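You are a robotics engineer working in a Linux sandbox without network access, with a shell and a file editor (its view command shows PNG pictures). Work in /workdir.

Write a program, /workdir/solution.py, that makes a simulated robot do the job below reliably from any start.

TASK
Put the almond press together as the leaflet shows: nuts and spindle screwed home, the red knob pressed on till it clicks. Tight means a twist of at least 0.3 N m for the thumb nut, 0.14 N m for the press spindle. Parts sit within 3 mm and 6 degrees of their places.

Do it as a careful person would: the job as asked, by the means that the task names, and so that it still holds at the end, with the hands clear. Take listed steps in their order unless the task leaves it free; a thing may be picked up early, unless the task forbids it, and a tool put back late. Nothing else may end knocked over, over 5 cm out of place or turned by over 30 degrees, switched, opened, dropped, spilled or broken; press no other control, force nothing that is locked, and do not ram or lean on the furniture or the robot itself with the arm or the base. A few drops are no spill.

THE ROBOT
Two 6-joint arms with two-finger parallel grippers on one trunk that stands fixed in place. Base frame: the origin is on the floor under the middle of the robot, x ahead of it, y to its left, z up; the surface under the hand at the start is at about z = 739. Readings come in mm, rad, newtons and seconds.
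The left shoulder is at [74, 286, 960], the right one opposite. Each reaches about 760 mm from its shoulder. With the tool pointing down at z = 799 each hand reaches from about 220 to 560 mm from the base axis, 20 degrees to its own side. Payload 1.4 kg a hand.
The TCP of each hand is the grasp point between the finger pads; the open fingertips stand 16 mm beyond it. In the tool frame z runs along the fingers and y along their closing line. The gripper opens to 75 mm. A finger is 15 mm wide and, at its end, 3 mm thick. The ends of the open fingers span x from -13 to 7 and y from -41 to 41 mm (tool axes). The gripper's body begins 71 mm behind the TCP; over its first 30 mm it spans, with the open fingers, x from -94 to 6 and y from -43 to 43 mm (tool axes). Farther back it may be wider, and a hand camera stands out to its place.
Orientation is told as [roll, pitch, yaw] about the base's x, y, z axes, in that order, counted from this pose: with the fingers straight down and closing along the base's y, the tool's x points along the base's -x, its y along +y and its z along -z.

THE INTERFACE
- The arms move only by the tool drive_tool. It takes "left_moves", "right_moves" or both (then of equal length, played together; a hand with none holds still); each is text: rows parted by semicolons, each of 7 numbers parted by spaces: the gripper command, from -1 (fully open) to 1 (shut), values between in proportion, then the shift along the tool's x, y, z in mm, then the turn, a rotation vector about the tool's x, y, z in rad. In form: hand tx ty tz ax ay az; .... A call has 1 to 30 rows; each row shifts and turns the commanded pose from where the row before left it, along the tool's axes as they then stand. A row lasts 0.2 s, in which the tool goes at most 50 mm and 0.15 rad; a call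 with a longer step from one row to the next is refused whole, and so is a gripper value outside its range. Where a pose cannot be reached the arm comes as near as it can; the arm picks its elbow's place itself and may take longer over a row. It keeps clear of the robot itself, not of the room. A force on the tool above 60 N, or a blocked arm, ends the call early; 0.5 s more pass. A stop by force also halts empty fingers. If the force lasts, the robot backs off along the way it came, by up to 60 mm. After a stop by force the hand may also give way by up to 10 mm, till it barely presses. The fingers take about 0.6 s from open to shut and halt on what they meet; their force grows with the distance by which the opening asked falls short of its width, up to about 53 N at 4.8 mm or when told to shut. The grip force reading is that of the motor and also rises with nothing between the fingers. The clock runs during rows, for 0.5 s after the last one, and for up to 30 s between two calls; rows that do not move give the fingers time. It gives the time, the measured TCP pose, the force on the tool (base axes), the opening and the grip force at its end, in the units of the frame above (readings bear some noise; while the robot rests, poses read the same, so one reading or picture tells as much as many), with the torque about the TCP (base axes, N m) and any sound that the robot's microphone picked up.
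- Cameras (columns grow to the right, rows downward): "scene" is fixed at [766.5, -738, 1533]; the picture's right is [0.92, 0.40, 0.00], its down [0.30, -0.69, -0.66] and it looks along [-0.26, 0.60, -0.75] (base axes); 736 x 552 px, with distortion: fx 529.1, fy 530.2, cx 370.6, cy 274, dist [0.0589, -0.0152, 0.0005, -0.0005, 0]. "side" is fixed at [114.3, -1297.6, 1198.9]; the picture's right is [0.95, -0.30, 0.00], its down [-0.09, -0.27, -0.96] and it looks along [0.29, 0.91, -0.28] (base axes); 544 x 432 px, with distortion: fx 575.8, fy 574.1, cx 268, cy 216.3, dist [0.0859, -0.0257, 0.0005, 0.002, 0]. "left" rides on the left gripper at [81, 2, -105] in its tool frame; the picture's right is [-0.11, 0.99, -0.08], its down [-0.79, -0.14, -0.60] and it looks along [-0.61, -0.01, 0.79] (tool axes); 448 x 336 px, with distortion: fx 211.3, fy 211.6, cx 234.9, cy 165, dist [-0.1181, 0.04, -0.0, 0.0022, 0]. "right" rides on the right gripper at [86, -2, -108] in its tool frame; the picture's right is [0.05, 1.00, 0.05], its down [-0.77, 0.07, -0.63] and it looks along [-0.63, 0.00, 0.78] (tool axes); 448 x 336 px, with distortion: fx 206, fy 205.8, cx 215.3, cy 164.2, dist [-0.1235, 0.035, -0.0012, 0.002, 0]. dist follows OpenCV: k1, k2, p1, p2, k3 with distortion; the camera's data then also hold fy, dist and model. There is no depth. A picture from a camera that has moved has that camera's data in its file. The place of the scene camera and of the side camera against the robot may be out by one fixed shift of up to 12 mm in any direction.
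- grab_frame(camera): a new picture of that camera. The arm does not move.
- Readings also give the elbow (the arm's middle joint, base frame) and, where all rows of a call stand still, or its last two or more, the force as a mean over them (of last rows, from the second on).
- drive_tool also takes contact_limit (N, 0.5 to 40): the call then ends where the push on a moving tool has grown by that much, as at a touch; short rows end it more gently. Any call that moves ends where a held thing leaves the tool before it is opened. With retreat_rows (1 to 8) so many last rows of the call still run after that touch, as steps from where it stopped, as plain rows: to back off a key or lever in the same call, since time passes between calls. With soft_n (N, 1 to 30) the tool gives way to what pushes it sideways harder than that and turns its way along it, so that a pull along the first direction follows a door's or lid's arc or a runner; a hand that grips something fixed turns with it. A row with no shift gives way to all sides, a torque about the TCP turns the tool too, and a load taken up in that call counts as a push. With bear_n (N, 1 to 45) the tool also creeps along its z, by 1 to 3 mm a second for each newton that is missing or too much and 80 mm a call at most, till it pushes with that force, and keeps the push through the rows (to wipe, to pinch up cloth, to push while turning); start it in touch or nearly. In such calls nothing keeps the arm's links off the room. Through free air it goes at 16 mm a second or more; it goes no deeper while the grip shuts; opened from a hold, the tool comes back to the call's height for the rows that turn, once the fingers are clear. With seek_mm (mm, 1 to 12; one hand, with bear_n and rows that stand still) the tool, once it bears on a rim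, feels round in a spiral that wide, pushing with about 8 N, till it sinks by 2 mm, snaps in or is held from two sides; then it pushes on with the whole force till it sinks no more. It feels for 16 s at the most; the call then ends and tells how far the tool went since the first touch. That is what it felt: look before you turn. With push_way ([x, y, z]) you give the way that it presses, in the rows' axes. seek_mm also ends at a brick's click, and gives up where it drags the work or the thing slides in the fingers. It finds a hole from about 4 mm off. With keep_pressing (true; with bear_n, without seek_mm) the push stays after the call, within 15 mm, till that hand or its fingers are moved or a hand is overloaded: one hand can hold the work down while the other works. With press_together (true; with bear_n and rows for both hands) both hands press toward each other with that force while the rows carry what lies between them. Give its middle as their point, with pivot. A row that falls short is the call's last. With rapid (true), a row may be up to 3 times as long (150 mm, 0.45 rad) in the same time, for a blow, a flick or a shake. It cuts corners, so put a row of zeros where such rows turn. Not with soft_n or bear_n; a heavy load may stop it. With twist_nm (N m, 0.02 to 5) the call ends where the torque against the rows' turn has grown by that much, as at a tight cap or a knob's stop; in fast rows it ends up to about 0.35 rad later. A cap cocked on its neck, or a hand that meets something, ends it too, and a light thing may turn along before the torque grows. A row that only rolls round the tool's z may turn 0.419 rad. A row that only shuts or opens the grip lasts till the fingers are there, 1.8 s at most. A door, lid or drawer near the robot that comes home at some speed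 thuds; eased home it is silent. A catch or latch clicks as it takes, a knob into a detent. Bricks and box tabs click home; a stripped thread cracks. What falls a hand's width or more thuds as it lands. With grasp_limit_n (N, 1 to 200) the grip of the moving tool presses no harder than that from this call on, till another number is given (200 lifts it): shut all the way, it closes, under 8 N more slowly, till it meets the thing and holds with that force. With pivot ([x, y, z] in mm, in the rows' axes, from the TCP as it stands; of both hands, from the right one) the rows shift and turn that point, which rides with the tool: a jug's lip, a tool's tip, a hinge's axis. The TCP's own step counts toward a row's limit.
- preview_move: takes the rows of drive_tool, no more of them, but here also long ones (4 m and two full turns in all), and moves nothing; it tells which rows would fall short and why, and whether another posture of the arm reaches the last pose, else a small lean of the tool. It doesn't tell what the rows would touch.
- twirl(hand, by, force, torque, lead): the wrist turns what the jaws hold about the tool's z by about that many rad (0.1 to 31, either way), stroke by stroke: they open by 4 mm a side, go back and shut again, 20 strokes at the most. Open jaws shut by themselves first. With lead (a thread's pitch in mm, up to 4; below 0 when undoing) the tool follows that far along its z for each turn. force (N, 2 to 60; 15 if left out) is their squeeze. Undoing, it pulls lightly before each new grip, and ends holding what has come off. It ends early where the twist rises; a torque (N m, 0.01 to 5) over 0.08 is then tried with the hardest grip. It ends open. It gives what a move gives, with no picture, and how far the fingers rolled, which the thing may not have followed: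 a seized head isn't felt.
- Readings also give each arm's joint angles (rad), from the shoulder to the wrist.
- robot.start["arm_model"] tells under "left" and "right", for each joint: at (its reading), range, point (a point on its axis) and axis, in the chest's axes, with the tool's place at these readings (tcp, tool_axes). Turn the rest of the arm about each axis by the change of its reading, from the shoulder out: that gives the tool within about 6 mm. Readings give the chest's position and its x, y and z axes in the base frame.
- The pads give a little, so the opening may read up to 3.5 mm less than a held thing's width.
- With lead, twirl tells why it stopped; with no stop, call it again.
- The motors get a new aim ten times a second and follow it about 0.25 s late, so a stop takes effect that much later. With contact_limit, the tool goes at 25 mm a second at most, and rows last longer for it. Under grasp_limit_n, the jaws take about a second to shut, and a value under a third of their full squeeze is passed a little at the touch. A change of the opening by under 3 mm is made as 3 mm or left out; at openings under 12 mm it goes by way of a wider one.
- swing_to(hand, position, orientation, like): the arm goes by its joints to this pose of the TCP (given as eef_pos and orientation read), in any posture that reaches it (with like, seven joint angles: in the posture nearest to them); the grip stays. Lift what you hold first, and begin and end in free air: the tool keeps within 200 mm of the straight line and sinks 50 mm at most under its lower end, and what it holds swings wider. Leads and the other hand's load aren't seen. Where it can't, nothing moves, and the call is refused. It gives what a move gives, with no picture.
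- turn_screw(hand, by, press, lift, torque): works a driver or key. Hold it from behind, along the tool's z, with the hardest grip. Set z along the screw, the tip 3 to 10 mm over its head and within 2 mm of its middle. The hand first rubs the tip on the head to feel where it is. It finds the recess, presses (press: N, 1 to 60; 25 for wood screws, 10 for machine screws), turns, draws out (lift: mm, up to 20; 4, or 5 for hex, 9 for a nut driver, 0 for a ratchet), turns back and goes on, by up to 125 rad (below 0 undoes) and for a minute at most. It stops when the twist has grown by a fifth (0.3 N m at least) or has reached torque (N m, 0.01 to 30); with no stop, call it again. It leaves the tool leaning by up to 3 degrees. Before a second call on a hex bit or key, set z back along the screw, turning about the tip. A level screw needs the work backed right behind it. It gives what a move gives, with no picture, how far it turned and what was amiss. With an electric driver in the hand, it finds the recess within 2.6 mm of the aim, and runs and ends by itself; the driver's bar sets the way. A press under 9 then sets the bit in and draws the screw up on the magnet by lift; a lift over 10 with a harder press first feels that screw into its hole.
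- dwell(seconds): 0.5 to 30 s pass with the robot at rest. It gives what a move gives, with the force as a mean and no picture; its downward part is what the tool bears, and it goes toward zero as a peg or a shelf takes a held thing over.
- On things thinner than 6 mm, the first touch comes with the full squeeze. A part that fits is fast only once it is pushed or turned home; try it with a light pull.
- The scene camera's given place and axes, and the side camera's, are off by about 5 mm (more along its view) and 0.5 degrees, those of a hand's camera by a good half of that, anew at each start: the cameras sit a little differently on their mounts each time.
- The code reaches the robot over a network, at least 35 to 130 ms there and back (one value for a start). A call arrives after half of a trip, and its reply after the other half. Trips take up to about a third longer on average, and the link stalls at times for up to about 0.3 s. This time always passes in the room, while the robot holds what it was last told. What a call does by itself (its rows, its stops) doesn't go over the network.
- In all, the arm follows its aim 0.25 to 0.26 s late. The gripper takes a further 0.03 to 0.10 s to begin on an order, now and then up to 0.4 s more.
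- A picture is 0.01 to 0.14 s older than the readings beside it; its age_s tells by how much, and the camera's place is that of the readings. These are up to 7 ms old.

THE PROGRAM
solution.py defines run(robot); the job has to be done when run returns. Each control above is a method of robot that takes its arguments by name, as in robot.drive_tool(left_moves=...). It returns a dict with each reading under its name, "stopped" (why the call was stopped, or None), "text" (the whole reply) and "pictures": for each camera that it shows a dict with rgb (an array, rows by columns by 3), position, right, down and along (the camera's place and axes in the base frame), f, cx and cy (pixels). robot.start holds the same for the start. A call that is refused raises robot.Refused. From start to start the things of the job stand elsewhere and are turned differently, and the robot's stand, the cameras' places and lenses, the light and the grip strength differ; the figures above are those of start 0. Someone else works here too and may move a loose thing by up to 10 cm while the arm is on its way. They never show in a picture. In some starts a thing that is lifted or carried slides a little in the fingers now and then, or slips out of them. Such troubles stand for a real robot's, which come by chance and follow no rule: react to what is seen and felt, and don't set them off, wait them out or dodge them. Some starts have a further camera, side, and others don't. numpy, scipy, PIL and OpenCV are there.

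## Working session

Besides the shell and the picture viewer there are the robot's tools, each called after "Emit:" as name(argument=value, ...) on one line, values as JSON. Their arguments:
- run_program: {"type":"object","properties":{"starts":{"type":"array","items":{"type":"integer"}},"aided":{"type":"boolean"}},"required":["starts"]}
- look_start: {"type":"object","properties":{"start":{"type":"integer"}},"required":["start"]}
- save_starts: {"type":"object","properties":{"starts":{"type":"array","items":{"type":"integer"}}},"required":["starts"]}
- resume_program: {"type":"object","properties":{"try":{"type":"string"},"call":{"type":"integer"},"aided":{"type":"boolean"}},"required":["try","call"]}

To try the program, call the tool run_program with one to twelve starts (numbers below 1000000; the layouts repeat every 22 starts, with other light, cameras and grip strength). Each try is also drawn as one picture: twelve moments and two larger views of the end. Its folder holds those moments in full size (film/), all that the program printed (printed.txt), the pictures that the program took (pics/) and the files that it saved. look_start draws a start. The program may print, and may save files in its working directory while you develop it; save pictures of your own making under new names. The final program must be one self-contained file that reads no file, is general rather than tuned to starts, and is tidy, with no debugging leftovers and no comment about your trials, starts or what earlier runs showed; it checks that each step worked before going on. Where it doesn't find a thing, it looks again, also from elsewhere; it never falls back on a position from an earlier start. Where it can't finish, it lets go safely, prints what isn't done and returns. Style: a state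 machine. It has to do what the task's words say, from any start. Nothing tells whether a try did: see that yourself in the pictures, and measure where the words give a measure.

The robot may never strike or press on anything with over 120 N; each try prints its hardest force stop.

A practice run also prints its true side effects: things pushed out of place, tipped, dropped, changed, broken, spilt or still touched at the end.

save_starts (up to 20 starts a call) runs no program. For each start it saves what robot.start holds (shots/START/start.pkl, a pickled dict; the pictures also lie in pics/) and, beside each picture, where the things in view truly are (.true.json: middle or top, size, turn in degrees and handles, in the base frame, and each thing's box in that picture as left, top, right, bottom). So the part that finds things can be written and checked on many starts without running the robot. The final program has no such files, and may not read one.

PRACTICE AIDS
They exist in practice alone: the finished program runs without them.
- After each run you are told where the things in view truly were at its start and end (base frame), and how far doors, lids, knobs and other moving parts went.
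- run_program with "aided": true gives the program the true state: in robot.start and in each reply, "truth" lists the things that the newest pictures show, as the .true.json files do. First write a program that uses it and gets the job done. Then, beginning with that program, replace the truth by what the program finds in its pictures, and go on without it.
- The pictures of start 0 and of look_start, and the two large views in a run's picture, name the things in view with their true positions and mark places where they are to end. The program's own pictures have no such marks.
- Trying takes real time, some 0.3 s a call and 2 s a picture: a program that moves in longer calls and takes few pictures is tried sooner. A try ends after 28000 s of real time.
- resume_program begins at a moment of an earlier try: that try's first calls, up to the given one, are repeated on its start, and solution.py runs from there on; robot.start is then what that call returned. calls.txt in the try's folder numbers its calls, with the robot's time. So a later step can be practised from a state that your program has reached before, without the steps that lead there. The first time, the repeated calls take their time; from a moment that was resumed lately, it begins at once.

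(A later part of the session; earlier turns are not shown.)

```bash
cd /workdir && wc -l src/*.py && cat src/82_raking.py
```

```text
    97 src/00_head.py
   137 src/10_solids.py
    49 src/15_shapes.py
   197 src/20_picture.py
   101 src/30_belief.py
    58 src/35_kinematics.py
   284 src/40_arm.py
   211 src/50_world.py
   115 src/55_routes.py
   323 src/60_finding.py
   134 src/65_looking.py
   158 src/70_gripping.py
   261 src/75_handling.py
   177 src/80_arranging.py
    87 src/82_raking.py
   118 src/85_fastening.py
   206 src/90_job.py
  2713 total
# ---------------------------------------------------------------- drawing in what lies too far off to grip

# Where a fingertip may be laid on a part: the ends of a line in the part's axes, how high its top is above them,
# and by how much (rad) it turns when pulled a mm across that line there.
BACKS = {"yoke": ([(-85, 0, 0), (85, 0, 0)], 12.5, [-0.004, 0.004]),
         "spindle": ([(0, 0, 14), (0, 0, 40)], 4, [0.01, 0.007]),
         **{kind: (np.zeros((2, 3)), top, [0, 0]) for kind, top in
            (("knob", 14.5), ("cap", 12.5), ("nut", 15.5), ("sieve", 19.8))}}
FINGERTIP = np.array([0.5, 0.0, 14.0])
BEARING_DOWN = 4.0  # N

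Pull = collections.namedtuple("Pull", "cost arm tool way outcome")


def pulls(arm, thing, count):
    """Random pulls at a thing: the tool's first pose, its way and the thing's last pose."""
    world, outward = arm.world, bearing(thing.at - SHOULDER[arm.side])
    draw = functools.partial(world.rng.uniform, size=count)
    ends, top, rates = BACKS[thing.kind]
    (first, last), shares = apply(thing.T, world.size * np.array(ends)), draw(0, 1)
    spots, bearings = first + shares[:, None] * (last - first) + world.size * top * UP, draw(-PI, PI)
    if thing.kind == "spindle":
        spots += 8 * heading(outward)
        bearings = bearing(last - first) + PI * (bearings > 0) + draw(-0.15, 0.15)
    ways = draw(30, 110)[:, None] * rz(bearings)[:, :, 0]
    turns = rz(np.interp(shares, [0, 1], rates) * np.cross(unit(last - first), ways)[:, 2])
    R = hand_axes(outward + draw(-0.4, 0.4), draw(0.2, 1.05), np.sign(draw(-1, 1)) * draw(1.3, 1.6))
    return pose(R, spots - R @ FINGERTIP), ways, pose(turns, spots + ways) @ pose(p=-spots) @ thing.T


def remoteness(thing, places):
    """How far out a wrist has to go for a thing at some poses. For a long thing the hand can lean only along it."""
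    middles = apply(places, [[0, 0, 62.5 * (thing.kind == "spindle")]])[:, 0]
    outward = np.array([(middles - shoulder) * [1, 1, 0] for shoulder in SHOULDER.values()])
    along = places[:, :3, 0] if thing.kind == "yoke" else unit(outward)
    return (norm(outward) - 150 * abs((unit(outward) * along).sum(-1))).min(0)


def plan_pulls(arm, thing):
    """The pulls that an arm can make with nothing in its way."""
    body, space = Body(SHAPES[thing.kind], thing.T, arm.world.size), Space(arm, but=[thing], alone=True)
    tools, ways, outcomes = pulls(arm, thing, 12000)
    q = arm.solve(np.array([pose(p=way) @ tools for way in (5 * UP, ways / 2, ways, 30 * UP)]))
    far, (far_now,) = (np.maximum(remoteness(thing, places), 440) for places in (outcomes, thing.T[None]))
    able = np.flatnonzero(roomy(arm, q).all(0) & (far <= far_now))[:800]
    if not len(able):
        return []
    middles, radii = arm.balls(q[:, able].reshape(-1, 6), 0.0)
    floor = (middles[..., 2] - radii)[:, radii > 9].min(1) - space.level
    clear = np.minimum(space.gaps(middles, radii, table=False), floor).reshape(4, -1).min(0)
    fouls = (body.distance(np.vstack(middles[:len(able)])).reshape(-1, len(radii)) < radii).any(1)
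    skin = thing.body(np.eye(4)).skin()
    now, then = apply(thing.T, skin)[None], apply(outcomes[able], skin)
    room = [space.gaps(points, np.zeros(len(skin)), table=False) for points in (now, (now + then) / 2, then)]
    costs = 0.03 * far[able] + 30 / np.clip(clear, 1, 25) + 60 / np.maximum(room[2], 1) + 1 / q[0, able, 2]
    free = ~fouls & (clear > 7) & (np.minimum(room[1], room[2]) > min(room[0][0] - 1, 15))
    return [Pull(cost, arm, tools[i], ways[i], outcomes[i]) for cost, i in zip(costs[free], able[free])]


def best_pull(world, ways):
    """Of the pulls at a thing, the one after which it is most easily gripped."""
    thing = ways.thing
    plans = sorted((plan for arm in world.arms.values() if thing.kind in BACKS for plan in plan_pulls(arm, thing)),
                   key=lambda plan: plan.cost)
    if not plans:
        raise Trouble(f"the {thing.kind} is out of reach")
    plans = plans[:5] + plans[5::1 + len(plans) // 20]
    efforts = ways.efforts(np.array([plan.outcome for plan in plans])[:, None] @ ways.turns, 35).min((0, 2, 3))
    return plans[(np.minimum(efforts, 5) + [plan.cost for plan in plans]).argmin()]


def draw_in(world, thing, plan):
    """Lays the shut fingertips on a thing and slides it to a handier place."""
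    arm, planned = plan.arm, thing.T
    make_way(arm)
    arm.asked = WIDE_OPEN
    travel(arm, arm.solve(shift(z=30) @ plan.tool))
    if still_there(world, arm.side, thing):
        T, outcome = (thing.T @ inv(planned) @ T for T in (plan.tool, plan.outcome))
        wrench = np.array([*BEARING_DOWN * (0.4 * unit(plan.way) - UP), 0, 0, 0])
        arm.shut(HARDEST)
        arm.move(shift(z=8) @ T, speed=25.0, within=3.0)
        arm.follow(arm.line(T, 8.0), wrench=wrench * [0, 0, 1, 0, 0, 0])
        arm.follow(arm.through([pose(p=share * plan.way) @ T for share in eased(28)]), wrench=wrench)
        withdraw(arm, 35)
        thing.put(world.table, outcome, np.zeros(6))
    search(world, thing)
```

```bash
cd /workdir && cat src/90_job.py && cat dev/l.sh && dev/l.sh 051_start176 318 360
```

```text
# ---------------------------------------------------------------- the job

# The leaflet's steps: the part, what it goes on, its place there, and how deep it goes in or over.
STEPS = [
    ("cup", "base", (0, RING_Y, SHELF_Z + 1.3), 3),
    ("strainer", "cup", (0, 0, 21.5), 14),
    ("pan", "base", (0, AXIS_Y, BLOCK_Z + 1.2), 7),
    ("sieve", "pan", (0, 0, 4.5), 12),
    ("basket", "pan", (0, 0, 8), 8),
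    ("ram", "basket", (0, 0, 0.5), 57),
    ("cap", "ram", (0, 0, 57), 8),
    *[("tube", "base", (x, AXIS_Y, BLOCK_Z + 1), 127.5) for x in (-ROD_X, ROD_X)],
    ("yoke", "base", (0, AXIS_Y, 172.7), 26.3),
    *[("nut", "base", (x, AXIS_Y, 193), 6) for x in (-ROD_X, ROD_X)],
    ("spindle", "yoke", (0, 0, -10.3), 30),
    ("knob", "spindle", (0, 0, 70.3), 9.3)]
PATIENCE = 70  # states that may pass without a step being ticked off


class Job:
    """The state machine. Each state is a method that does its step, checks it and returns the next state."""

    def __init__(self, robot):
        self.world = world = World(robot)
        self.seats = [Seat(world, *step) for step in STEPS]
        self.state, self.patience = self.look_round, PATIENCE
        self.site = self.thing = self.plan = self.stopover = self.trouble = None
        self.cameras, self.stuck, self.failures = [], [], 0
        self.leeway = 1.6  # mm by which the cap may seem to be off the spindle's axis

    def step(self):
        self.patience -= 1
        try:
            self.state = self.state() if self.patience > 0 else self.stand_back()
        except (Trouble, ValueError) as trouble:
            self.state, self.trouble = self.recover, trouble

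    def part(self):
        """The part for the leaflet's next step."""
        return next(thing for thing in self.world.all(self.seats[0].kind) if thing.seat in (None, self.seats[0]))

    def look_round(self):
        world = self.world
        for arm in world.arms.values():
            arm.take_over()
        for stray in (0.0, 0.3, 0.3):
            survey(world, stray)
            if not missing(world):
                return self.make_room
        return self.look_closer

    def look_closer(self):
        for thing in missing(self.world):
            scour(self.world, thing)
        for thing in (self.world.the("base"), self.part()):
            if not thing.found:
                self.trouble = f"the {thing.kind} is not to be seen"
                return self.stand_back
        return self.make_room

    def make_room(self):
        """Clears the base's way to where the hands can work on it."""
        world, base = self.world, self.world.the("base")
        if not (base.found and self.part().found):
            return self.look_round
        self.site, in_way = choose_site(world, self.stuck)
        for self.thing in in_way:
            relay = plan_relay(world, Grips(world, self.thing), self.site)
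            if relay:
                self.plan, self.stopover = relay
                return self.take
        if in_way:
            self.stuck += in_way
            return self.make_room
        return self.draw_base if norm(self.site[:3, 3] - base.at) > 0 else self.choose

    def draw_base(self):
        self.thing = self.world.the("base")
        drag(self.world, self.site)
        return self.make_room

    def choose(self):
        """Decides how the next part gets to its seat: at once, by a stopover, or after something has been shifted."""
        world, seat, self.thing = self.world, self.seats[0], self.part()
        ways = Grips(world, self.thing)
        self.plan, self.stopover = ways.plan(ways.fitting(seat)), None
        if self.plan:
            return self.take
        relay = plan_relay(world, ways, self.site, seat)
        neighbour = None if ways.plan() else hindrance(world, self.thing)
        if neighbour:
            relay = plan_relay(world, Grips(world, neighbour), self.site)
        if not relay:
            self.plan = best_pull(world, ways)
            return self.pull
        self.thing, (self.plan, self.stopover) = neighbour or self.thing, relay
        return self.take

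    def pull(self):
        draw_in(self.world, self.thing, self.plan)
        return self.make_room

    def take(self):
        make_way(self.plan.arm)
        self.failures = 0
        if not pick(self.plan, self.thing):
            return self.make_room
        return self.fit if self.stopover is None else self.put_aside

    def put_aside(self):
        arm = self.plan.arm
        set_down(arm, spare_places(arm) if self.failures else self.stopover @ grips(self.thing)[1])
        return self.make_room

    def fit(self):
        base = self.world.the("base")
        if not still_there(self.world, "scene", base):
            search(self.world, base)
        fitting = Fitting(self.plan.arm, self.seats[0])
        fitting.approach()
        fitting.enter()
        fitting.lower()
        if self.thing.kind in PAN_PLAY:
            fitting.centre()
        fitting.release()
        self.cameras = fitting.cameras
        return self.check

    def check(self):
        """Sees whether the part sits right. One that is ajar, or a cap off the spindle's axis, is taken up again."""
        thing, cameras, self.cameras = self.thing, self.cameras, []
        if not inspect(self.world, thing, cameras):
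            thing.seat = None
            return self.locate
        if not thing.seat.holds(thing):
            return self.make_room
        if thing.kind == "cap" and norm(thing.seat.off_axis(thing)) > self.leeway:
            self.leeway += 0.3
            return self.make_room
        return self.screw if thing.kind in THREADED else self.press if thing.kind == "knob" else self.tick_off

    def screw(self):
        screwing = Screwing(self.world, self.thing)
        thread, strokes = screwing.thread, screwing.thread.travel / screwing.advance
        screwing.come()
        for count in range(int(1.5 * strokes) + 4):
            if screwing.left() > (0.3 if count < strokes - 1 else 1.5) and count < 1.5 * strokes:
                screwing.stroke()
            elif screwing.tighten() > thread.tight + 0.06 and screwing.left() < 2.5:
                withdraw(screwing.arm, 35)
                return self.tick_off
        raise Trouble(f"the {self.thing.kind} does not get tight")

    def press(self):
        if not press_on(self.world, self.thing):
            raise Trouble("the knob has not clicked")
        return self.tick_off

    def tick_off(self):
        self.seats.pop(0)
        self.world.heard, self.world.whim, self.patience, self.thing = "", 0.0, PATIENCE, None
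        return self.glance_round if self.seats else self.stand_back

    def glance_round(self):
        glance(self.world)
        return self.make_room

    def recover(self):
        """Gets the hands into free air. A part that is still held gets a second try, and then a new grip."""
        self.failures += 1
        self.world.whim += 0.7
        self.stuck.clear()
        for arm in self.world.arms.values():
            back_off(arm)
        if any(arm.held for arm in self.world.arms.values()):
            return self.fit if self.stopover is None and self.failures < 2 else self.put_aside
        return self.make_room if not self.thing else self.check if self.thing.seat else self.locate

    def locate(self):
        """Finds a thing that may have got anywhere, its own seat included."""
        thing, seat = self.thing, self.seats[0]
        if thing is self.part() and thing.parent is self.world.table and norm((thing.at - seat.pose()[:3, 3])[:2]) < 15:
            seat.take(thing)
            return self.check
        search(self.world, thing)
        return self.make_room

    def stand_back(self):
        """Sets down what is still held, gets both hands clear and tells what is left undone."""
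        arms = list(self.world.arms.values())
        for arm in arms * 3:
            with contextlib.suppress(Trouble, ValueError):
                back_off(arm)
                if arm.held:
                    set_down(arm, spare_places(arm))
        for arm in arms:
            with contextlib.suppress(Trouble):
                make_way(arm)
        if self.seats:
            print(f"Not fitted: {', '.join(seat.kind for seat in self.seats)}. Last trouble: {self.trouble}.")


def run(robot):
    job = Job(robot)
    while job.state:
        job.step()
#!/bin/bash
# l.sh RUN [from-call] [to-call]: compact log
awk -v a=${2:-0} -v b=${3:-99999} '($1+0>=a && $1+0<=b) || /Trouble|Error/' /workdir/runs/$1*/dev.log | grep -v '^ *File\|^ *[~^]\|< measure.*cup\|track\|== choose\|SQ \|< move\|choose_site\|== make_room\|look_at' | sed -E 's/ M \[[^]]*\]//; s/ at \[[^]]*\]//; s/ yaw [-0-9.]+\/[-0-9]+//; s/ +/ /g; s/\[ /[/g; s/cpu [0-9]+//; s/, .size.*//' | cut -c1-170
 318 584 < shove short [-0.3 -0.3] h 3.0
 318 584 < centre true/est pan [-1. -0.1]/[-0.9 0.2] sieve [-1.2 0.3]/[3.2 2.4] basket [-1.7 -0.6]/[-0.1 0.4] ram [-0.8 -1. ]/[-0.4 -0.1]
 321 588 == check ram (ck 321) 
 323 588 < inspect (True, np.True_, 'miss', array([0.3, -0.1, -0. , -1.2, -0.1, 0. ]), 'ram lean 1.2 | relerr [1.8 0.6 0.3] tilt 0')
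 323 588 == tick_off ram (ck 321) 
 323 588 == glance_round (ck 321) 
 324 588 < glance_round true/est pan [-1. -0.1]/[-1. 0.1] sieve [-1.2 0.3]/[3.3 2.4] basket [-1.7 -0.6]/[0. 0.3] ram [-0.8 -1. ]/[-0.2 0.5]
 324 588 == take cap (ck 321) 
 330 606 < still_there (True, 'cap lean 0.0 | relerr [-1.6 0.3 -1.1] tilt 0'
 337 619 == recover cap (ck 337) 
 337 619 > recover TROUBLE the jaws shut to 0.0 mm, not to 31
 342 625 == locate cap (ck 342) 
 342 625 > search cap
 349 641 < weed missing ['cap'] wrong []
 349 641 < weed missing [] wrong []
 349 641 < search cap lean 0.0 | relerr [-1.3 -0.5 -0.9] tilt 0
 349 641 == recover cap (ck 348) 
 349 641 > recover TROUBLE the cap is out of reach
 351 645 == locate cap (ck 351) 
 351 645 > search cap
 357 659 < weed missing ['cap'] wrong []
 357 659 < weed missing [] wrong []
 357 659 < search cap lean 0.0 | relerr [-0.5 -0.8 -1.1] tilt 0
 357 659 == recover cap (ck 356) 
 357 659 > recover TROUBLE the cap is out of reach
 359 662 == locate cap (ck 359) 
 359 662 > search cap
```

```bash
cd /workdir && cat src/70_gripping.py && cat dev/lib.py && awk '$1+0>=324 && $1+0<=342' runs/051_start176/dev.log | cut -c1-260
```

```text
# ---------------------------------------------------------------- choosing grips

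# How each part is held: the height of the fingertips on it, its width there, the room to leave beside each
# finger, the squeeze (N), its weight (N), and into how many like positions it can be turned.
Hold = collections.namedtuple("Hold", "tip width room squeeze weight turns")
HOLDS = {
    "cup": Hold(25, 51, 9, 25, 0.3, 36),
    "strainer": Hold(14, 54.6, 9, 30, 0.2, 36),
    "pan": Hold(7, 3, 9, HARDEST, 0.8, 1),
    "sieve": Hold(6.5, 9, 9, HARDEST, 0.4, 36),
    "basket": Hold(38, 3, 9, HARDEST, 0.6, 36),
    "ram": Hold(48, 22.8, 8, HARDEST, 0.4, 36),
    "cap": Hold(2.5, 31.2, 8, HARDEST, 0.1, 36),
    "tube": Hold(56, 19, 9, HARDEST, 0.4, 36),
    "yoke": Hold(2.5, 30.6, 8, HARDEST, 1.0, 2),
    "nut": Hold(4, 28, 8, HARDEST, 0.2, 36),
    "spindle": Hold(57, 26.2, 8, HARDEST, 0.5, 36),
    "knob": Hold(3, 54.6, 9, HARDEST, 0.2, 36)}
# What lies too far off for that is fetched by the flats of its head, or aslant by the near side of its rim.
FAR_HOLDS = {
    "spindle": Hold(6.5, 14, 14, HARDEST, 0.5, 1),
    "strainer": Hold(14.5, 6, 10.5, HARDEST, 0.2, 36),
    "cup": Hold(25, 6, 10.5, HARDEST, 0.3, 36),
    "basket": Hold(46, 6, 10.5, HARDEST, 0.6, 36),
    "pan": Hold(12, 6, 10.5, HARDEST, 0.8, 1)}
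RIM_RADII = {"strainer": 25.6, "cup": 23.3, "basket": 36.3, "pan": 47.0}
BITE = np.array([0.5, 0.0, 9.0])  # the middle of the pads' ends, in tool axes
TILTS = np.radians([-25, -12, 0, 10, 20, 28, 35, 41, 46, 50, 55, 62, 70])

Plan = collections.namedtuple("Plan", "cost arm grip")


def gape(hold):
    return min(hold.width + 2 * hold.room, WIDE_OPEN)


def hold_for(thing, grip):
    """In the usual hold the jaws close square to the thing's axis."""
    return (HOLDS if abs(grip[2, 1]) < 0.1 else FAR_HOLDS)[thing.kind]


def slanted(grip, angle):
    """A grip that is rocked about the pads' ends, which raises one jaw above the other."""
    return grip @ pose(rx(angle), BITE) @ pose(p=-BITE)


def headroom(thing):
    """How far above its grip the hand comes in and lifts off."""
    return 60.0 if thing.kind == "tube" else 35.0 + (thing.seat.depth if thing.seat else 0)


def spins(count):
    return pose(rz(np.arange(count) * 2 * PI / count))


def grip_pose(tip, toward, tilt):
    """The tool's pose with the pads over the point `tip`, and their lowest corner level with it."""
    R = hand_axes(toward, tilt)
    return pose(R, tip + UP * (5.7 * math.cos(tilt) + 8 * abs(math.sin(tilt))) - R @ BITE)


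def grips(thing):
    """Tool poses in a thing's frame that hold it, and the turns of the thing that leave them as good."""
    size, hold = thing.scale.value[0], HOLDS[thing.kind]
    if thing.kind == "spindle" and lean(thing.T) > 1:
        level = thing.T[:3, :3].T @ rz(bearing(thing.T[:3, 2]))
        axes = [level @ hand_axes(toward, tilt) for toward in (0, PI) for tilt in np.radians(np.arange(-32, 47, 6))]
        round_head = [pose(R, -R @ (BITE - 2 * UP)) for R in axes]
        tip, across = size * FAR_HOLDS["spindle"].tip * UP, (-1.75, -PI / 2, -1.4, 1.4, PI / 2, 1.75)
        on_its_flats = [pose(level) @ grip_pose(tip - 1.5 * heading(toward), toward, tilt)
                        for toward in across for tilt in np.radians([35, 42, 48, 52, 55])]
        return shift(z=size * 62.5) @ np.array(round_head + on_its_flats), spins(1)
    radius, angles = RIM_RADII.get(thing.kind, 0), [PI / 2]
    if thing.kind == "pan":  # between its ribs, and away from its spout
        angles = [a + b for a in (0, PI / 2, PI) for b in (-0.35, -0.17, 0, 0.17, 0.35)]
    on_wall = [(radius * heading(angle), angle + s * PI / 2, s) for angle in angles for s in (-1, 1)]
    places = on_wall if thing.kind in ("pan", "basket", "yoke") else [(np.zeros(3), 0, 0)]
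    poses = [grip_pose(size * (spot + hold.tip * UP), toward, tilt) for spot, toward, _ in places for tilt in TILTS]
    if radius:
        poses += [slanted(grip_pose(size * (spot + FAR_HOLDS[thing.kind].tip * UP), toward, 0), -s * slant)
                  for spot, toward, s in on_wall for slant in (0.45, 0.6, 0.7, 0.8)]
    return np.array(poses), spins(hold.turns if hold.turns > 2 else 1)


def effort(space, poses, rise, opening):
    """How awkward it is to come straight down on each of some tool poses from `rise` mm above; inf if it can't be."""
    arm, shape = space.arm, poses.shape[:-2]
    poses = poses.reshape(-1, 4, 4)
    q = arm.solve(np.array([shift(z=share * rise) @ poses for share in (0, 0.4, 1)]))
    cost, able = np.full(len(poses), np.inf), np.flatnonzero(roomy(arm, q).all(0))
    if len(able):
        q = q[:, able]
        middles, radii = arm.balls(q.reshape(-1, 6), np.tile(np.broadcast_to(opening, shape).ravel()[able], 3))
        radii = radii + np.minimum(0.06 * norm(middles[0] - poses[able[0], :3, 3]) - 1.5, 4)
        gaps = space.gaps(middles, radii, table=False).reshape(3, -1).min(0)
        floor = (middles[:len(able), :, 2] - radii)[:, radii > 9].min(-1) - space.level
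        slant = np.arccos(-poses[able, 2, 2].clip(-1, 1))
        strain = (0.5 * q[0, :, 4] ** 2 + 0.15 * q[0, :, 5] ** 2 + np.maximum(1 - q[..., 2].min(0), 0) ** 2 * 3
                  + (slant - 0.15) ** 2 + 2 / (1 + np.maximum(gaps, 0) / 2)
                  + arm.world.whim * arm.world.rng.random(len(able)))
        cost[able] = np.where((gaps > -0.5) & (floor > 0), strain, np.inf)
    return cost.reshape(shape)


class Grips:
    """The ways to hold a thing, and the effort of taking it so with either arm where it now lies."""

    def __init__(self, world, thing, without=()):
        self.thing, self.arms, self.without = thing, list(world.arms.values()), [thing, *without]
        poses, self.turns = grips(thing)
        hand = np.vstack([HAND_BALLS, *(arm.camera_ball() for arm in self.arms)])
        self.poses = np.array([T for T in poses
                               if (thing.body(np.eye(4)).distance(apply(T, hand[:, :3])) > hand[:, 3] + 4).all()])
        holds = [hold_for(thing, T) for T in self.poses]
        self.gapes = np.array([gape(hold) for hold in holds])
        self.usual = np.array([hold is HOLDS[thing.kind] for hold in holds])
        self.taking = self.efforts(thing.T @ self.turns, headroom(thing)) + 4 * ~self.usual

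    def efforts(self, places, rise, extra=(), narrower=0.0):
        """By arm, by pose of the thing and by grip."""
        spaces = [Space(arm, but=self.without, extra=extra, alone=True) for arm in self.arms]
        tools = places[..., None, :, :] @ self.poses
        return np.array([effort(space, tools, rise, self.gapes - narrower) for space in spaces])

    def fitting(self, seat):
        """The effort of taking the thing into a seat, by arm and by grip."""
        places = seat.pose() @ spins(HOLDS[self.thing.kind].turns)
        steep = (places[:, None] @ self.poses)[..., 2, 2] < -0.45
        return np.where(steep & self.usual, self.efforts(places, seat.depth + 14, narrower=6), np.inf).min(1)

    def plan(self, later=0.0):
        """The easiest way to take the thing, counting the efforts that follow. None if there is none."""
        costs = self.taking.min(1) + later
        arm, grip = np.unravel_index(costs.argmin(), costs.shape)
        if costs.min() < np.inf:
            return Plan(costs.min(), self.arms[arm], self.turns[self.taking[arm, :, grip].argmin()] @ self.poses[grip])
        return None


def hindrance(world, thing):
    """The loose part that most keeps the hands from a thing, or None."""
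    loose = [other for other in world.known() if other.kind in HOLDS and not other.seat and other is not thing]
    plan = Grips(world, thing, without=loose).plan()
    if not plan:
        return None
    (middles,), radii = plan.arm.balls(plan.arm.solve(thing.T @ plan.grip)[None], gape(hold_for(thing, plan.grip)))
    gaps = {other: (other.body().distance(middles) - radii).min() for other in loose}
    return min((other for other in loose if gaps[other] < 10), key=gaps.get, default=None)


def handiest(arm, targets, rise):
    """Of some poses for the held thing, the one that the arm takes it to most easily."""
    for grace in (0, 3, 6, 9):  # it may sit some mm higher in the jaws than was planned
        tools = shift(z=grace) @ targets @ inv(arm.held.value)
        efforts = effort(Space(arm, alone=True), tools, rise - grace, arm.opening + 8)
        if efforts.min() < np.inf:
            return efforts.argmin()
    raise Trouble(f"the {arm.held.kind} cannot be set down as it is held")
import os; os.environ['OPENBLAS_NUM_THREADS']='1'
import sys,time,pickle,glob; sys.path.insert(0,'/workdir/dev')
import geo; from mont import mont
for f in sorted(glob.glob('/workdir/src/*.py')): exec(compile(open(f).read(),f,'exec'))
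exec(open('/workdir/dev/aids.py').read())
class _Upk(pickle.Unpickler):
    def persistent_load(s,n): return None if n=='ROBOT' else globals()[n]
def cks(t,tol=.6):
    import glob
    return sorted([p for p in glob.glob('/workdir/ck/*.pkl') if abs(float(p.split('/')[-1].split('_')[0])-t)<tol],key=lambda p:abs(float(p.split('/')[-1].split('_')[0])-t))
def ck(run,call):
    """job at the checkpoint of a run's call"""
    t=float([l for l in open('/workdir/runs/%s/calls.txt'%run) if l.split()[0]==str(call)][0].split()[1])
    return _Upk(open(cks(t)[0],'rb')).load()
World.whim=0.0; Arm.adrift=False
 324   588 < glance_round true/est pan [-1.  -0.1]/[-1.   0.1] sieve [-1.2  0.3]/[3.3 2.4] basket [-1.7 -0.6]/[0.  0.3] ram [-0.8 -1. ]/[-0.2  0.5]
 324   588 == make_room  (ck 321) cpu 60
 324   588 < choose_site (array([ 361.3, -109.9]), [])
 324   588 == choose  (ck 321) cpu 60
 324   588 == take cap (ck 321) cpu 60
 330   606  < track ('cap', 0.95)
 330   606 < still_there (True, 'cap at [ 689. -439.  739.] lean 0.0 | relerr [-1.6  0.3 -1.1] tilt 0 yaw -46.0/0', 'size 1.001 level 739.4')
 336   617  < move [ -5.9   2.6 -10.    0.4   1.3   0.1]
 337   619 == recover cap (ck 337) cpu 60
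 337   619 > recover TROUBLE the jaws shut to 0.0 mm, not to 31
 342   625 == locate cap (ck 342) cpu 60
 342   625 > search cap
```

```bash
cd /workdir && cat src/75_handling.py | sed -n 1,110p && cat src/80_arranging.py
```

```text
# ---------------------------------------------------------------- picking up and setting down

# The pan is loose between its pins. This is how far each part of its stack moves before the pan goes along.
PAN_PLAY = {"pan": 0.0, "sieve": 0.8, "basket": 2.0, "ram": 2.8, "cap": 3.3}


class Seat:
    """Where a part belongs: a place on its host, and how deep it goes in or over from the top."""

    def __init__(self, world, kind, host, place, depth):
        self.base, self.host = world.the("base"), world.the(host)
        self.kind, self.place, self.nominal_depth = kind, place, depth

    @property
    def depth(self):
        return self.nominal_depth * self.host.scale.value[0]

    def pose(self, height=0.0):
        return pose(self.base.T[:3, :3], self.host.point(*self.place)[:3, 3] + height * UP)

    def nearest(self, thing):
        """Of the like poses that a part can have here, the one nearest to its own."""
        return min(self.pose() @ spins(HOLDS[self.kind].turns), key=lambda T: norm(gap(T, thing.T)[3:]))

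    def take(self, thing):
        """Notes that a part has been left here, and may have sunk the rest of its way."""
        T = self.nearest(thing)
        x, y, height = thing.at - T[:3, 3]
        thing.seat = self
        thing.put(self.base, shift(x / 2, y / 2, np.clip(height / 3, 0, 5)) @ T,
                  flat(1.2 + math.hypot(x, y) / 3, 0.03, np.clip(height / 3, 1.5, 5), 0.025))

    def holds(self, thing):
        """Whether a part sits right. One that has sunk into a deep seat is centred by it, whatever it seems."""
        miss = gap(self.nearest(thing), thing.T)
        return norm(miss[:2]) < min(self.depth, 8) and miss[2] < 3 and norm(miss[3:5]) < 0.09 and abs(miss[5]) < 0.09

    def off_axis(self, thing):
        """The level way from the spindle's axis to a part."""
        return (thing.at - self.base.point(y=AXIS_Y)[:3, 3]) * [1, 1, 0]


def grasp(arm, T, rise, width, squeeze):
    """Comes straight down on a tool pose and shuts the jaws on something of about this width."""
    above = shift(z=rise) @ T
    arm.follow(arm.line(above, 40.0), settle=3)
    arm.move(T, speed=30.0, within=1.5)
    arm.shut(squeeze)
    if not max(width - 5.5, 0.4) < arm.opening < width + 5.5:
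        raise Trouble(f"the jaws shut to {arm.opening:.1f} mm, not to {width:.0f}")


def pick(plan, thing):
    """Takes a thing up after a close look. False, with nothing touched, if the plan no longer suits."""
    arm, hold, rise = plan.arm, hold_for(thing, plan.grip), headroom(thing)
    world, planned = arm.world, thing.T @ plan.grip
    arm.asked = WIDE_OPEN
    travel(arm, arm.solve(shift(z=rise) @ planned))
    if not still_there(world, arm.side, thing):
        search(world, thing)
        return False
    T = thing.T @ plan.grip
    if norm(gap(planned, T) * [1, 1, 0.5, 0, 0, 60]) > 8 or np.isnan(arm.solve(np.array([T, shift(z=rise) @ T]))).any():
        return False
    arm.asked = gape(hold)
    grasp(arm, T, rise - 8, hold.width * world.size, hold.squeeze)
    # A rim that is pinched aslant rocks into line with the pads, as far as their opening tells.
    slant, slant_left = math.asin(plan.grip[2, 1]) * (thing.kind in RIM_RADII), max(arm.opening - 3, 0) / 9
    bite, ideal = pose(p=BITE), inv(slanted(plan.grip, slant - np.clip(slant, -slant_left, slant_left)))
    slid = gap(bite, inv(arm.T) @ T @ bite) * [1, 0, 1, 0, 1, 0]
    thing.put(arm, arm.T @ nudge(bite, slid) @ inv(bite) @ ideal, np.zeros(6))
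    firm, pinched = [1.2, 0.4, 1.0, 0.012, 0.025, 0.02], [1.2, 0.8, 1, 0.05 + 0.2 * abs(slant), 0.04, 0.1]
    thing.loosen(thing.play(BITE, firm if hold.width > 8 else pinched))
    arm.held, arm.load, thing.seat = thing, hold.weight, None
    arm.follow(arm.line(shift(z=rise) @ T, 35.0))
    return True


def let_go(arm):
    """Opens the jaws round the held thing and draws the hand off upward."""
    kind, arm.held, arm.load = arm.held.kind, None, 0.0
    arm.open(arm.opening + 2 * HOLDS[kind].room - 2)
    withdraw(arm, 60.0 if kind == "tube" else 35.0)


def back_off(arm):
    """Lifts the hand off whatever it is at, with the jaws opened unless they still hold a part."""
    if arm.held and (arm.slipped or arm.opening < 0.3):
        arm.held.put(arm.world.table, arm.held.T, np.zeros(6))
        arm.held, arm.load = None, 0.0
    arm.take_over()
    if not arm.held and arm.asked < 10:
        arm.open(arm.opening + 16)
    for _ in range(5):
        here, above = Space(arm).clearance(np.array([arm.q, arm.solve(shift(z=35) @ arm.T)]))
        if here < 12 and not above < min(here, 0) - 8:
            withdraw(arm, 35)


def withdraw(arm, rise):
    """Lifts the hand straight up, as far as the arm goes."""
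    path = arm.solve(np.array([shift(z=share * rise) @ arm.T for share in eased(2 + int(rise / 8))]))
    path = path[~np.isnan(path[:, 0])]
    if len(path):
        arm.follow(path, touching=True)


def carry(arm, target):
    """Takes the held thing to a pose in free air, and sees how it sits in the jaws by now."""
    thing, world = arm.held, arm.world
# ---------------------------------------------------------------- making room and bringing things within reach

FINISHED_PRESS = [*SHAPES["base"][:2], Round(MESH, 49, BLOCK_Z, 135, at=(0, AXIS_Y)),
                  box(GREEN, (-94, 94), (AXIS_Y - 16, AXIS_Y + 16), (BLOCK_Z, ROD_Z)),
                  Round(STEEL, 14, ROD_Z, 265, at=(0, AXIS_Y))]
THREADS = np.array([(0, AXIS_Y, 0), (-ROD_X, AXIS_Y, 0), (ROD_X, AXIS_Y, 0)])
BASE_CORNERS = np.array([(x, y, 0) for x in (-95, 95) for y in (-95, 95)])
ELBOW_ROOM = np.vstack([BASE_CORNERS, [(x, -168, 0) for x in (-15, 15)]])  # with the hand that brings the cup


def site_margins(world, sites):
    """By how many mm the base, at each of some poses, has its threads under an upright hand, stands on the table,
    and keeps off the robot's stand."""
    threads, corners, room = (apply(sites, world.size * points) for points in (THREADS, BASE_CORNERS, ELBOW_ROOM))
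    reach = np.array([arm.reach(threads) for arm in world.arms.values()])
    turnable = np.minimum([395, 430, 430] - reach, reach - 200).max(0)
    return np.array([turnable.min(-1), world.top.inside(corners).min(-1) + 48, room[..., 0].min(-1) - 175])


def off_line(points, a, b):
    """Level distance of points from the line between two others."""
    points, way = (points - a)[..., :2], (b - a)[:2]
    return norm(points - np.clip(points @ way / (way @ way), 0, 1)[..., None] * way)


def lane_gaps(base, sites, points):
    """How near the base comes to some points, by stage of its straight way and by site."""
    places = apply(inv(base.T), points)[:, :2]
    ways = np.linspace(0, 1, 12)[:, None, None] * apply(inv(base.T), sites[:, :3, 3])[:, :2]
    return abs(places - ways[:, :, None]).max(-1) - 95 * base.scale.value[0]


def choose_site(world, stuck=()):
    """Where the base is best drawn to, and the parts that are in its way. Those that are `stuck` have to stay."""
    base = world.the("base")
    begun, built_up = world.the("cup").seat, any(tube.seat for tube in world.all("tube"))
    if built_up or (begun and site_margins(world, base.T).min() > -25):
        return base.T, []
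    spots = CELLS[::3, ::3].reshape(-1, 2)
    sites = pose(base.T[:3, :3], np.column_stack([spots, np.full(len(spots), base.at[2])]))
    sites = np.concatenate([some[site_margins(world, some).min(0) > least]
                            for some, least in ((base.T[None], 0), (sites, 15))])
    threads, ways = apply(sites, THREADS), norm(sites[:, :3, 3] - base.at)
    far_reach = np.max([arm.reach(threads[:, 0]) for arm in world.arms.values()], axis=0)
    costs, in_way = 0.003 * ways + 3.0 * (ways > 0) + 0.012 * np.maximum(far_reach - 440, 0), {}
    costs += np.maximum([60, 48, 35] - site_margins(world, sites).T, 0) @ [0.025, 0.05, 0.03]
    for thing in world.known():
        if thing.kind not in ("base", "tube") and not thing.seat:
            skin = thing.body().skin()
            gaps = lane_gaps(base, sites, skin).min(-1)
            blocks = (gaps < np.minimum(gaps[0] - 1, 22)).any(0)
            if thing.kind in HOLDS and thing not in stuck:
                arm = min(world.arms.values(), key=lambda arm: arm.reach(skin).min())
                under_arm = off_line(threads, SHOULDER[arm.side], thing.at).min(-1) < np.where(ways > 0, 105, 85)
                costs += blocks + 0.5 * np.clip(1 - gaps[-1] / 70, 0, 1) + 6 * under_arm * (arm.reach(skin).min() > 660)
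                in_way[thing] = blocks
            else:
                costs += 30 * blocks + 2 * np.clip(1 - gaps[-1] / 90, 0, 1)
    if not len(costs) or costs.min() > 30:
        raise Trouble("there is no place for the base within reach")
    return sites[costs.argmin()], [thing for thing, blocks in in_way.items() if blocks[costs.argmin()]]


def free_places(world, thing, arms, site, count):
    """Poses on the table for a thing, in reach, with room about them and off the base's way; and their drawbacks."""
    base, cells = world.the("base"), CELLS[:140:2, ::2]
    points = np.column_stack([cells.reshape(-1, 2), np.full(cells[..., 0].size, world.level + 8)])
    others = [other.body() for other in world.known() if other is not thing]
    room = np.min([lane_gaps(base, site[None], points).min((0, 1)) - 10, world.top.inside(points) + 20,
                   points[:, 0] - 160, *(other.distance(points) for other in others)], axis=0)
    handy = np.any([abs(arm.reach(points) - 400) < 150 for arm in arms], axis=0)
    spots = world.rng.permutation(points[(room > 35) & handy])[:12 * count]
    places = pose(rz(world.rng.uniform(0, 2 * PI, len(spots))), spots - 8 * UP) @ resting(thing.kind)
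    index = np.rint((apply(places, thing.body(np.eye(4)).skin())[..., :2] - cells[0, 0]) / (2 * CELL)).astype(int)
    gaps = room[np.ravel_multi_index(index.T, cells.shape[:2], mode="clip")].min(0)
    order = np.argsort(-np.minimum(gaps, 45), kind="stable")[:count]
    order = order[gaps[order] > 15]
    drawbacks = 20 / np.clip(gaps, 1, 80) + 0.0005 * norm(spots - thing.at) + 0.003 * np.maximum(abs(spots[:, 1]), 500)
    return places[order], drawbacks[order]


def spare_places(arm):
    """Poses at which the held thing may be got rid of."""
    return free_places(arm.world, arm.held, [arm], arm.world.the("base").T, 300)[0]


def plan_relay(world, ways, site, seat=None):
    """A plan to take a thing, and a pose to set it down at from which it can go on to its seat; or None."""
    thing, takers = ways.thing, [arm for arm, efforts in zip(ways.arms, ways.taking) if efforts.min() < np.inf]
    count = 30 if len(ways.turns) > 1 else 40 if thing.kind == "pan" else 400
    places, drawbacks = free_places(world, thing, takers, site, count)
    if not len(places):
        return None
    there = ways.efforts(places[:, None] @ ways.turns, 35, [Body(FINISHED_PRESS, site, world.size)]).min(2)
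    bringing = (ways.taking.min(1)[:, None] + there).min((0, 2))
    onward = (there + (ways.fitting(seat)[:, None] if seat else 0)).min((0, 2))
    best = (bringing + np.minimum(onward, 30 + 0.01 * norm(places[:, :3, 3] - site[:3, 3])) + drawbacks).argmin()
    plan = ways.plan(there[:, best])
    return plan and (plan, places[best])


def handles(world):
    """Grips on the base's pins and rods: the tool's pose in its frame, the width held, and how readily it tips."""
    size = world.size
    for toward, tilt in () if world.the("cup").seat else itertools.product((-PI / 2, PI / 2), TILTS):
        yield grip_pose(size * np.array([0, -18.9, BLOCK_Z + 0.7]), toward, tilt), 34.2, 0.0
    for rod, toward, tilt, height in itertools.product(THREADS[1:], ALL_ROUND, TILTS, (6, 25, 45, 65, 85)):
        yield grip_pose(size * (rod + (BLOCK_Z + height) * UP), toward, tilt), 7.6, 2.5 + 0.06 * height


def cramped(arm, poses):
    """Whether the aim, which runs ahead of a hand that pulls inward, would put its camera into the robot's stand."""
    aims = np.nan_to_num(arm.solve(poses)) + [0, 0, 0.05, 0.3, 0, 0]
    return STAND.distance((arm.tool_at(aims) @ arm.camera.value)[:, :3, 3]) < 45


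def plan_drag(world, site):
    """The arm, the grip, its width, the room above it and where the base gets to: its site or part of the way."""
    base, plans = world.the("base"), []
    poses, widths, drawbacks = (np.array(column) for column in zip(*handles(world)))
    way = gap(base.T, site)
    for arm, width in itertools.product(world.arms.values(), set(widths)):
        rise, some = 30 if width > 20 else 70, poses[widths == width]
        taking = drawbacks[widths == width] + effort(Space(arm, alone=True), base.T @ some, rise, width + 18)
        for share in (share for share in (1, 0.75, 0.55, 0.35) if share == 1 or share * norm(way) > 50):
            end = nudge(base.T, share * way)
            space = Space(arm, but=[base], extra=[base.body(end)], alone=True)
            costs = taking + effort(space, end @ some, rise, width + 18) + 2 * cramped(arm, end @ some)
            plans.append((costs.min() + (share < 1) + 2 * (1 - share), arm, some[costs.argmin()], width, rise, end))
    cost, *plan = min(plans, key=lambda plan: plan[0])
    if cost == np.inf:
        raise Trouble("neither hand can take hold of the base")
    return plan


def haul(arm, end):
    """Slides the gripped base along. Lest it tip, the pull is aimed at its foot, and steps are short while it lags."""
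    world, base, pull, length = arm.world, arm.world.the("base"), 3.0, 5.0
    grip, height = inv(base.T) @ arm.T, arm.T[2, 3]
    for _ in range(25):
        way, level = gap(base.T, end) * [1, 1, 0, 0, 0, 1], pose((base.T @ grip)[:3, :3], [*arm.T[:2, 3], height])
        if arm.T[2, 3] > height + 12:
            arm.follow(arm.line(level, 15.0), wrench=np.zeros(6))
            break
        if norm(way[:3]) < 12:
            break
        along, length = unit(way[:3]), min(length, norm(way[:3]) - 4)
        goal = nudge(level, np.array([*length * along, 0, 0, np.clip(way[5], -0.003 * length, 0.003 * length)]))
        torque = np.cross((world.level - height) / 1000 * UP, pull * along)
        arm.follow(arm.line(goal, 30.0), wrench=np.array([*pull * (along - 0.2 * UP), *torque]))
        moved = gap(level, arm.T) * [1, 1, 0, 0, 0, 0]
        lag = length - moved[:3] @ along
        pull = min(pull + 0.3 * max(lag + 3, 0), 14.5)
        length = np.clip(length * (2 if lag < 2 else 1 if lag < 5 else 0.5), 5, 45)
        base.correct(moved)
        if norm(moved) > 6:
            base.loosen(base.play(arm.T[:3, 3], flat(2, 0.15)))
            measure(world, ["scene"], [base])
    arm.relax()


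def drag(world, site):
    """Draws the base over the table toward its site."""
    base = world.the("base")
    arm, grip, width, rise, end = plan_drag(world, site)
    make_way(arm)
    arm.asked = WIDE_OPEN
    travel(arm, arm.solve(shift(z=rise) @ base.T @ grip))
    if still_there(world, arm.side, base):
        arm.asked = width + 18
        grasp(arm, base.T @ grip, rise - 8, width * world.size, HARDEST)
        haul(arm, end)
        arm.open(width + 18)
        withdraw(arm, rise)
        if still_there(world, arm.side, base):
            return
    search(world, base)
```

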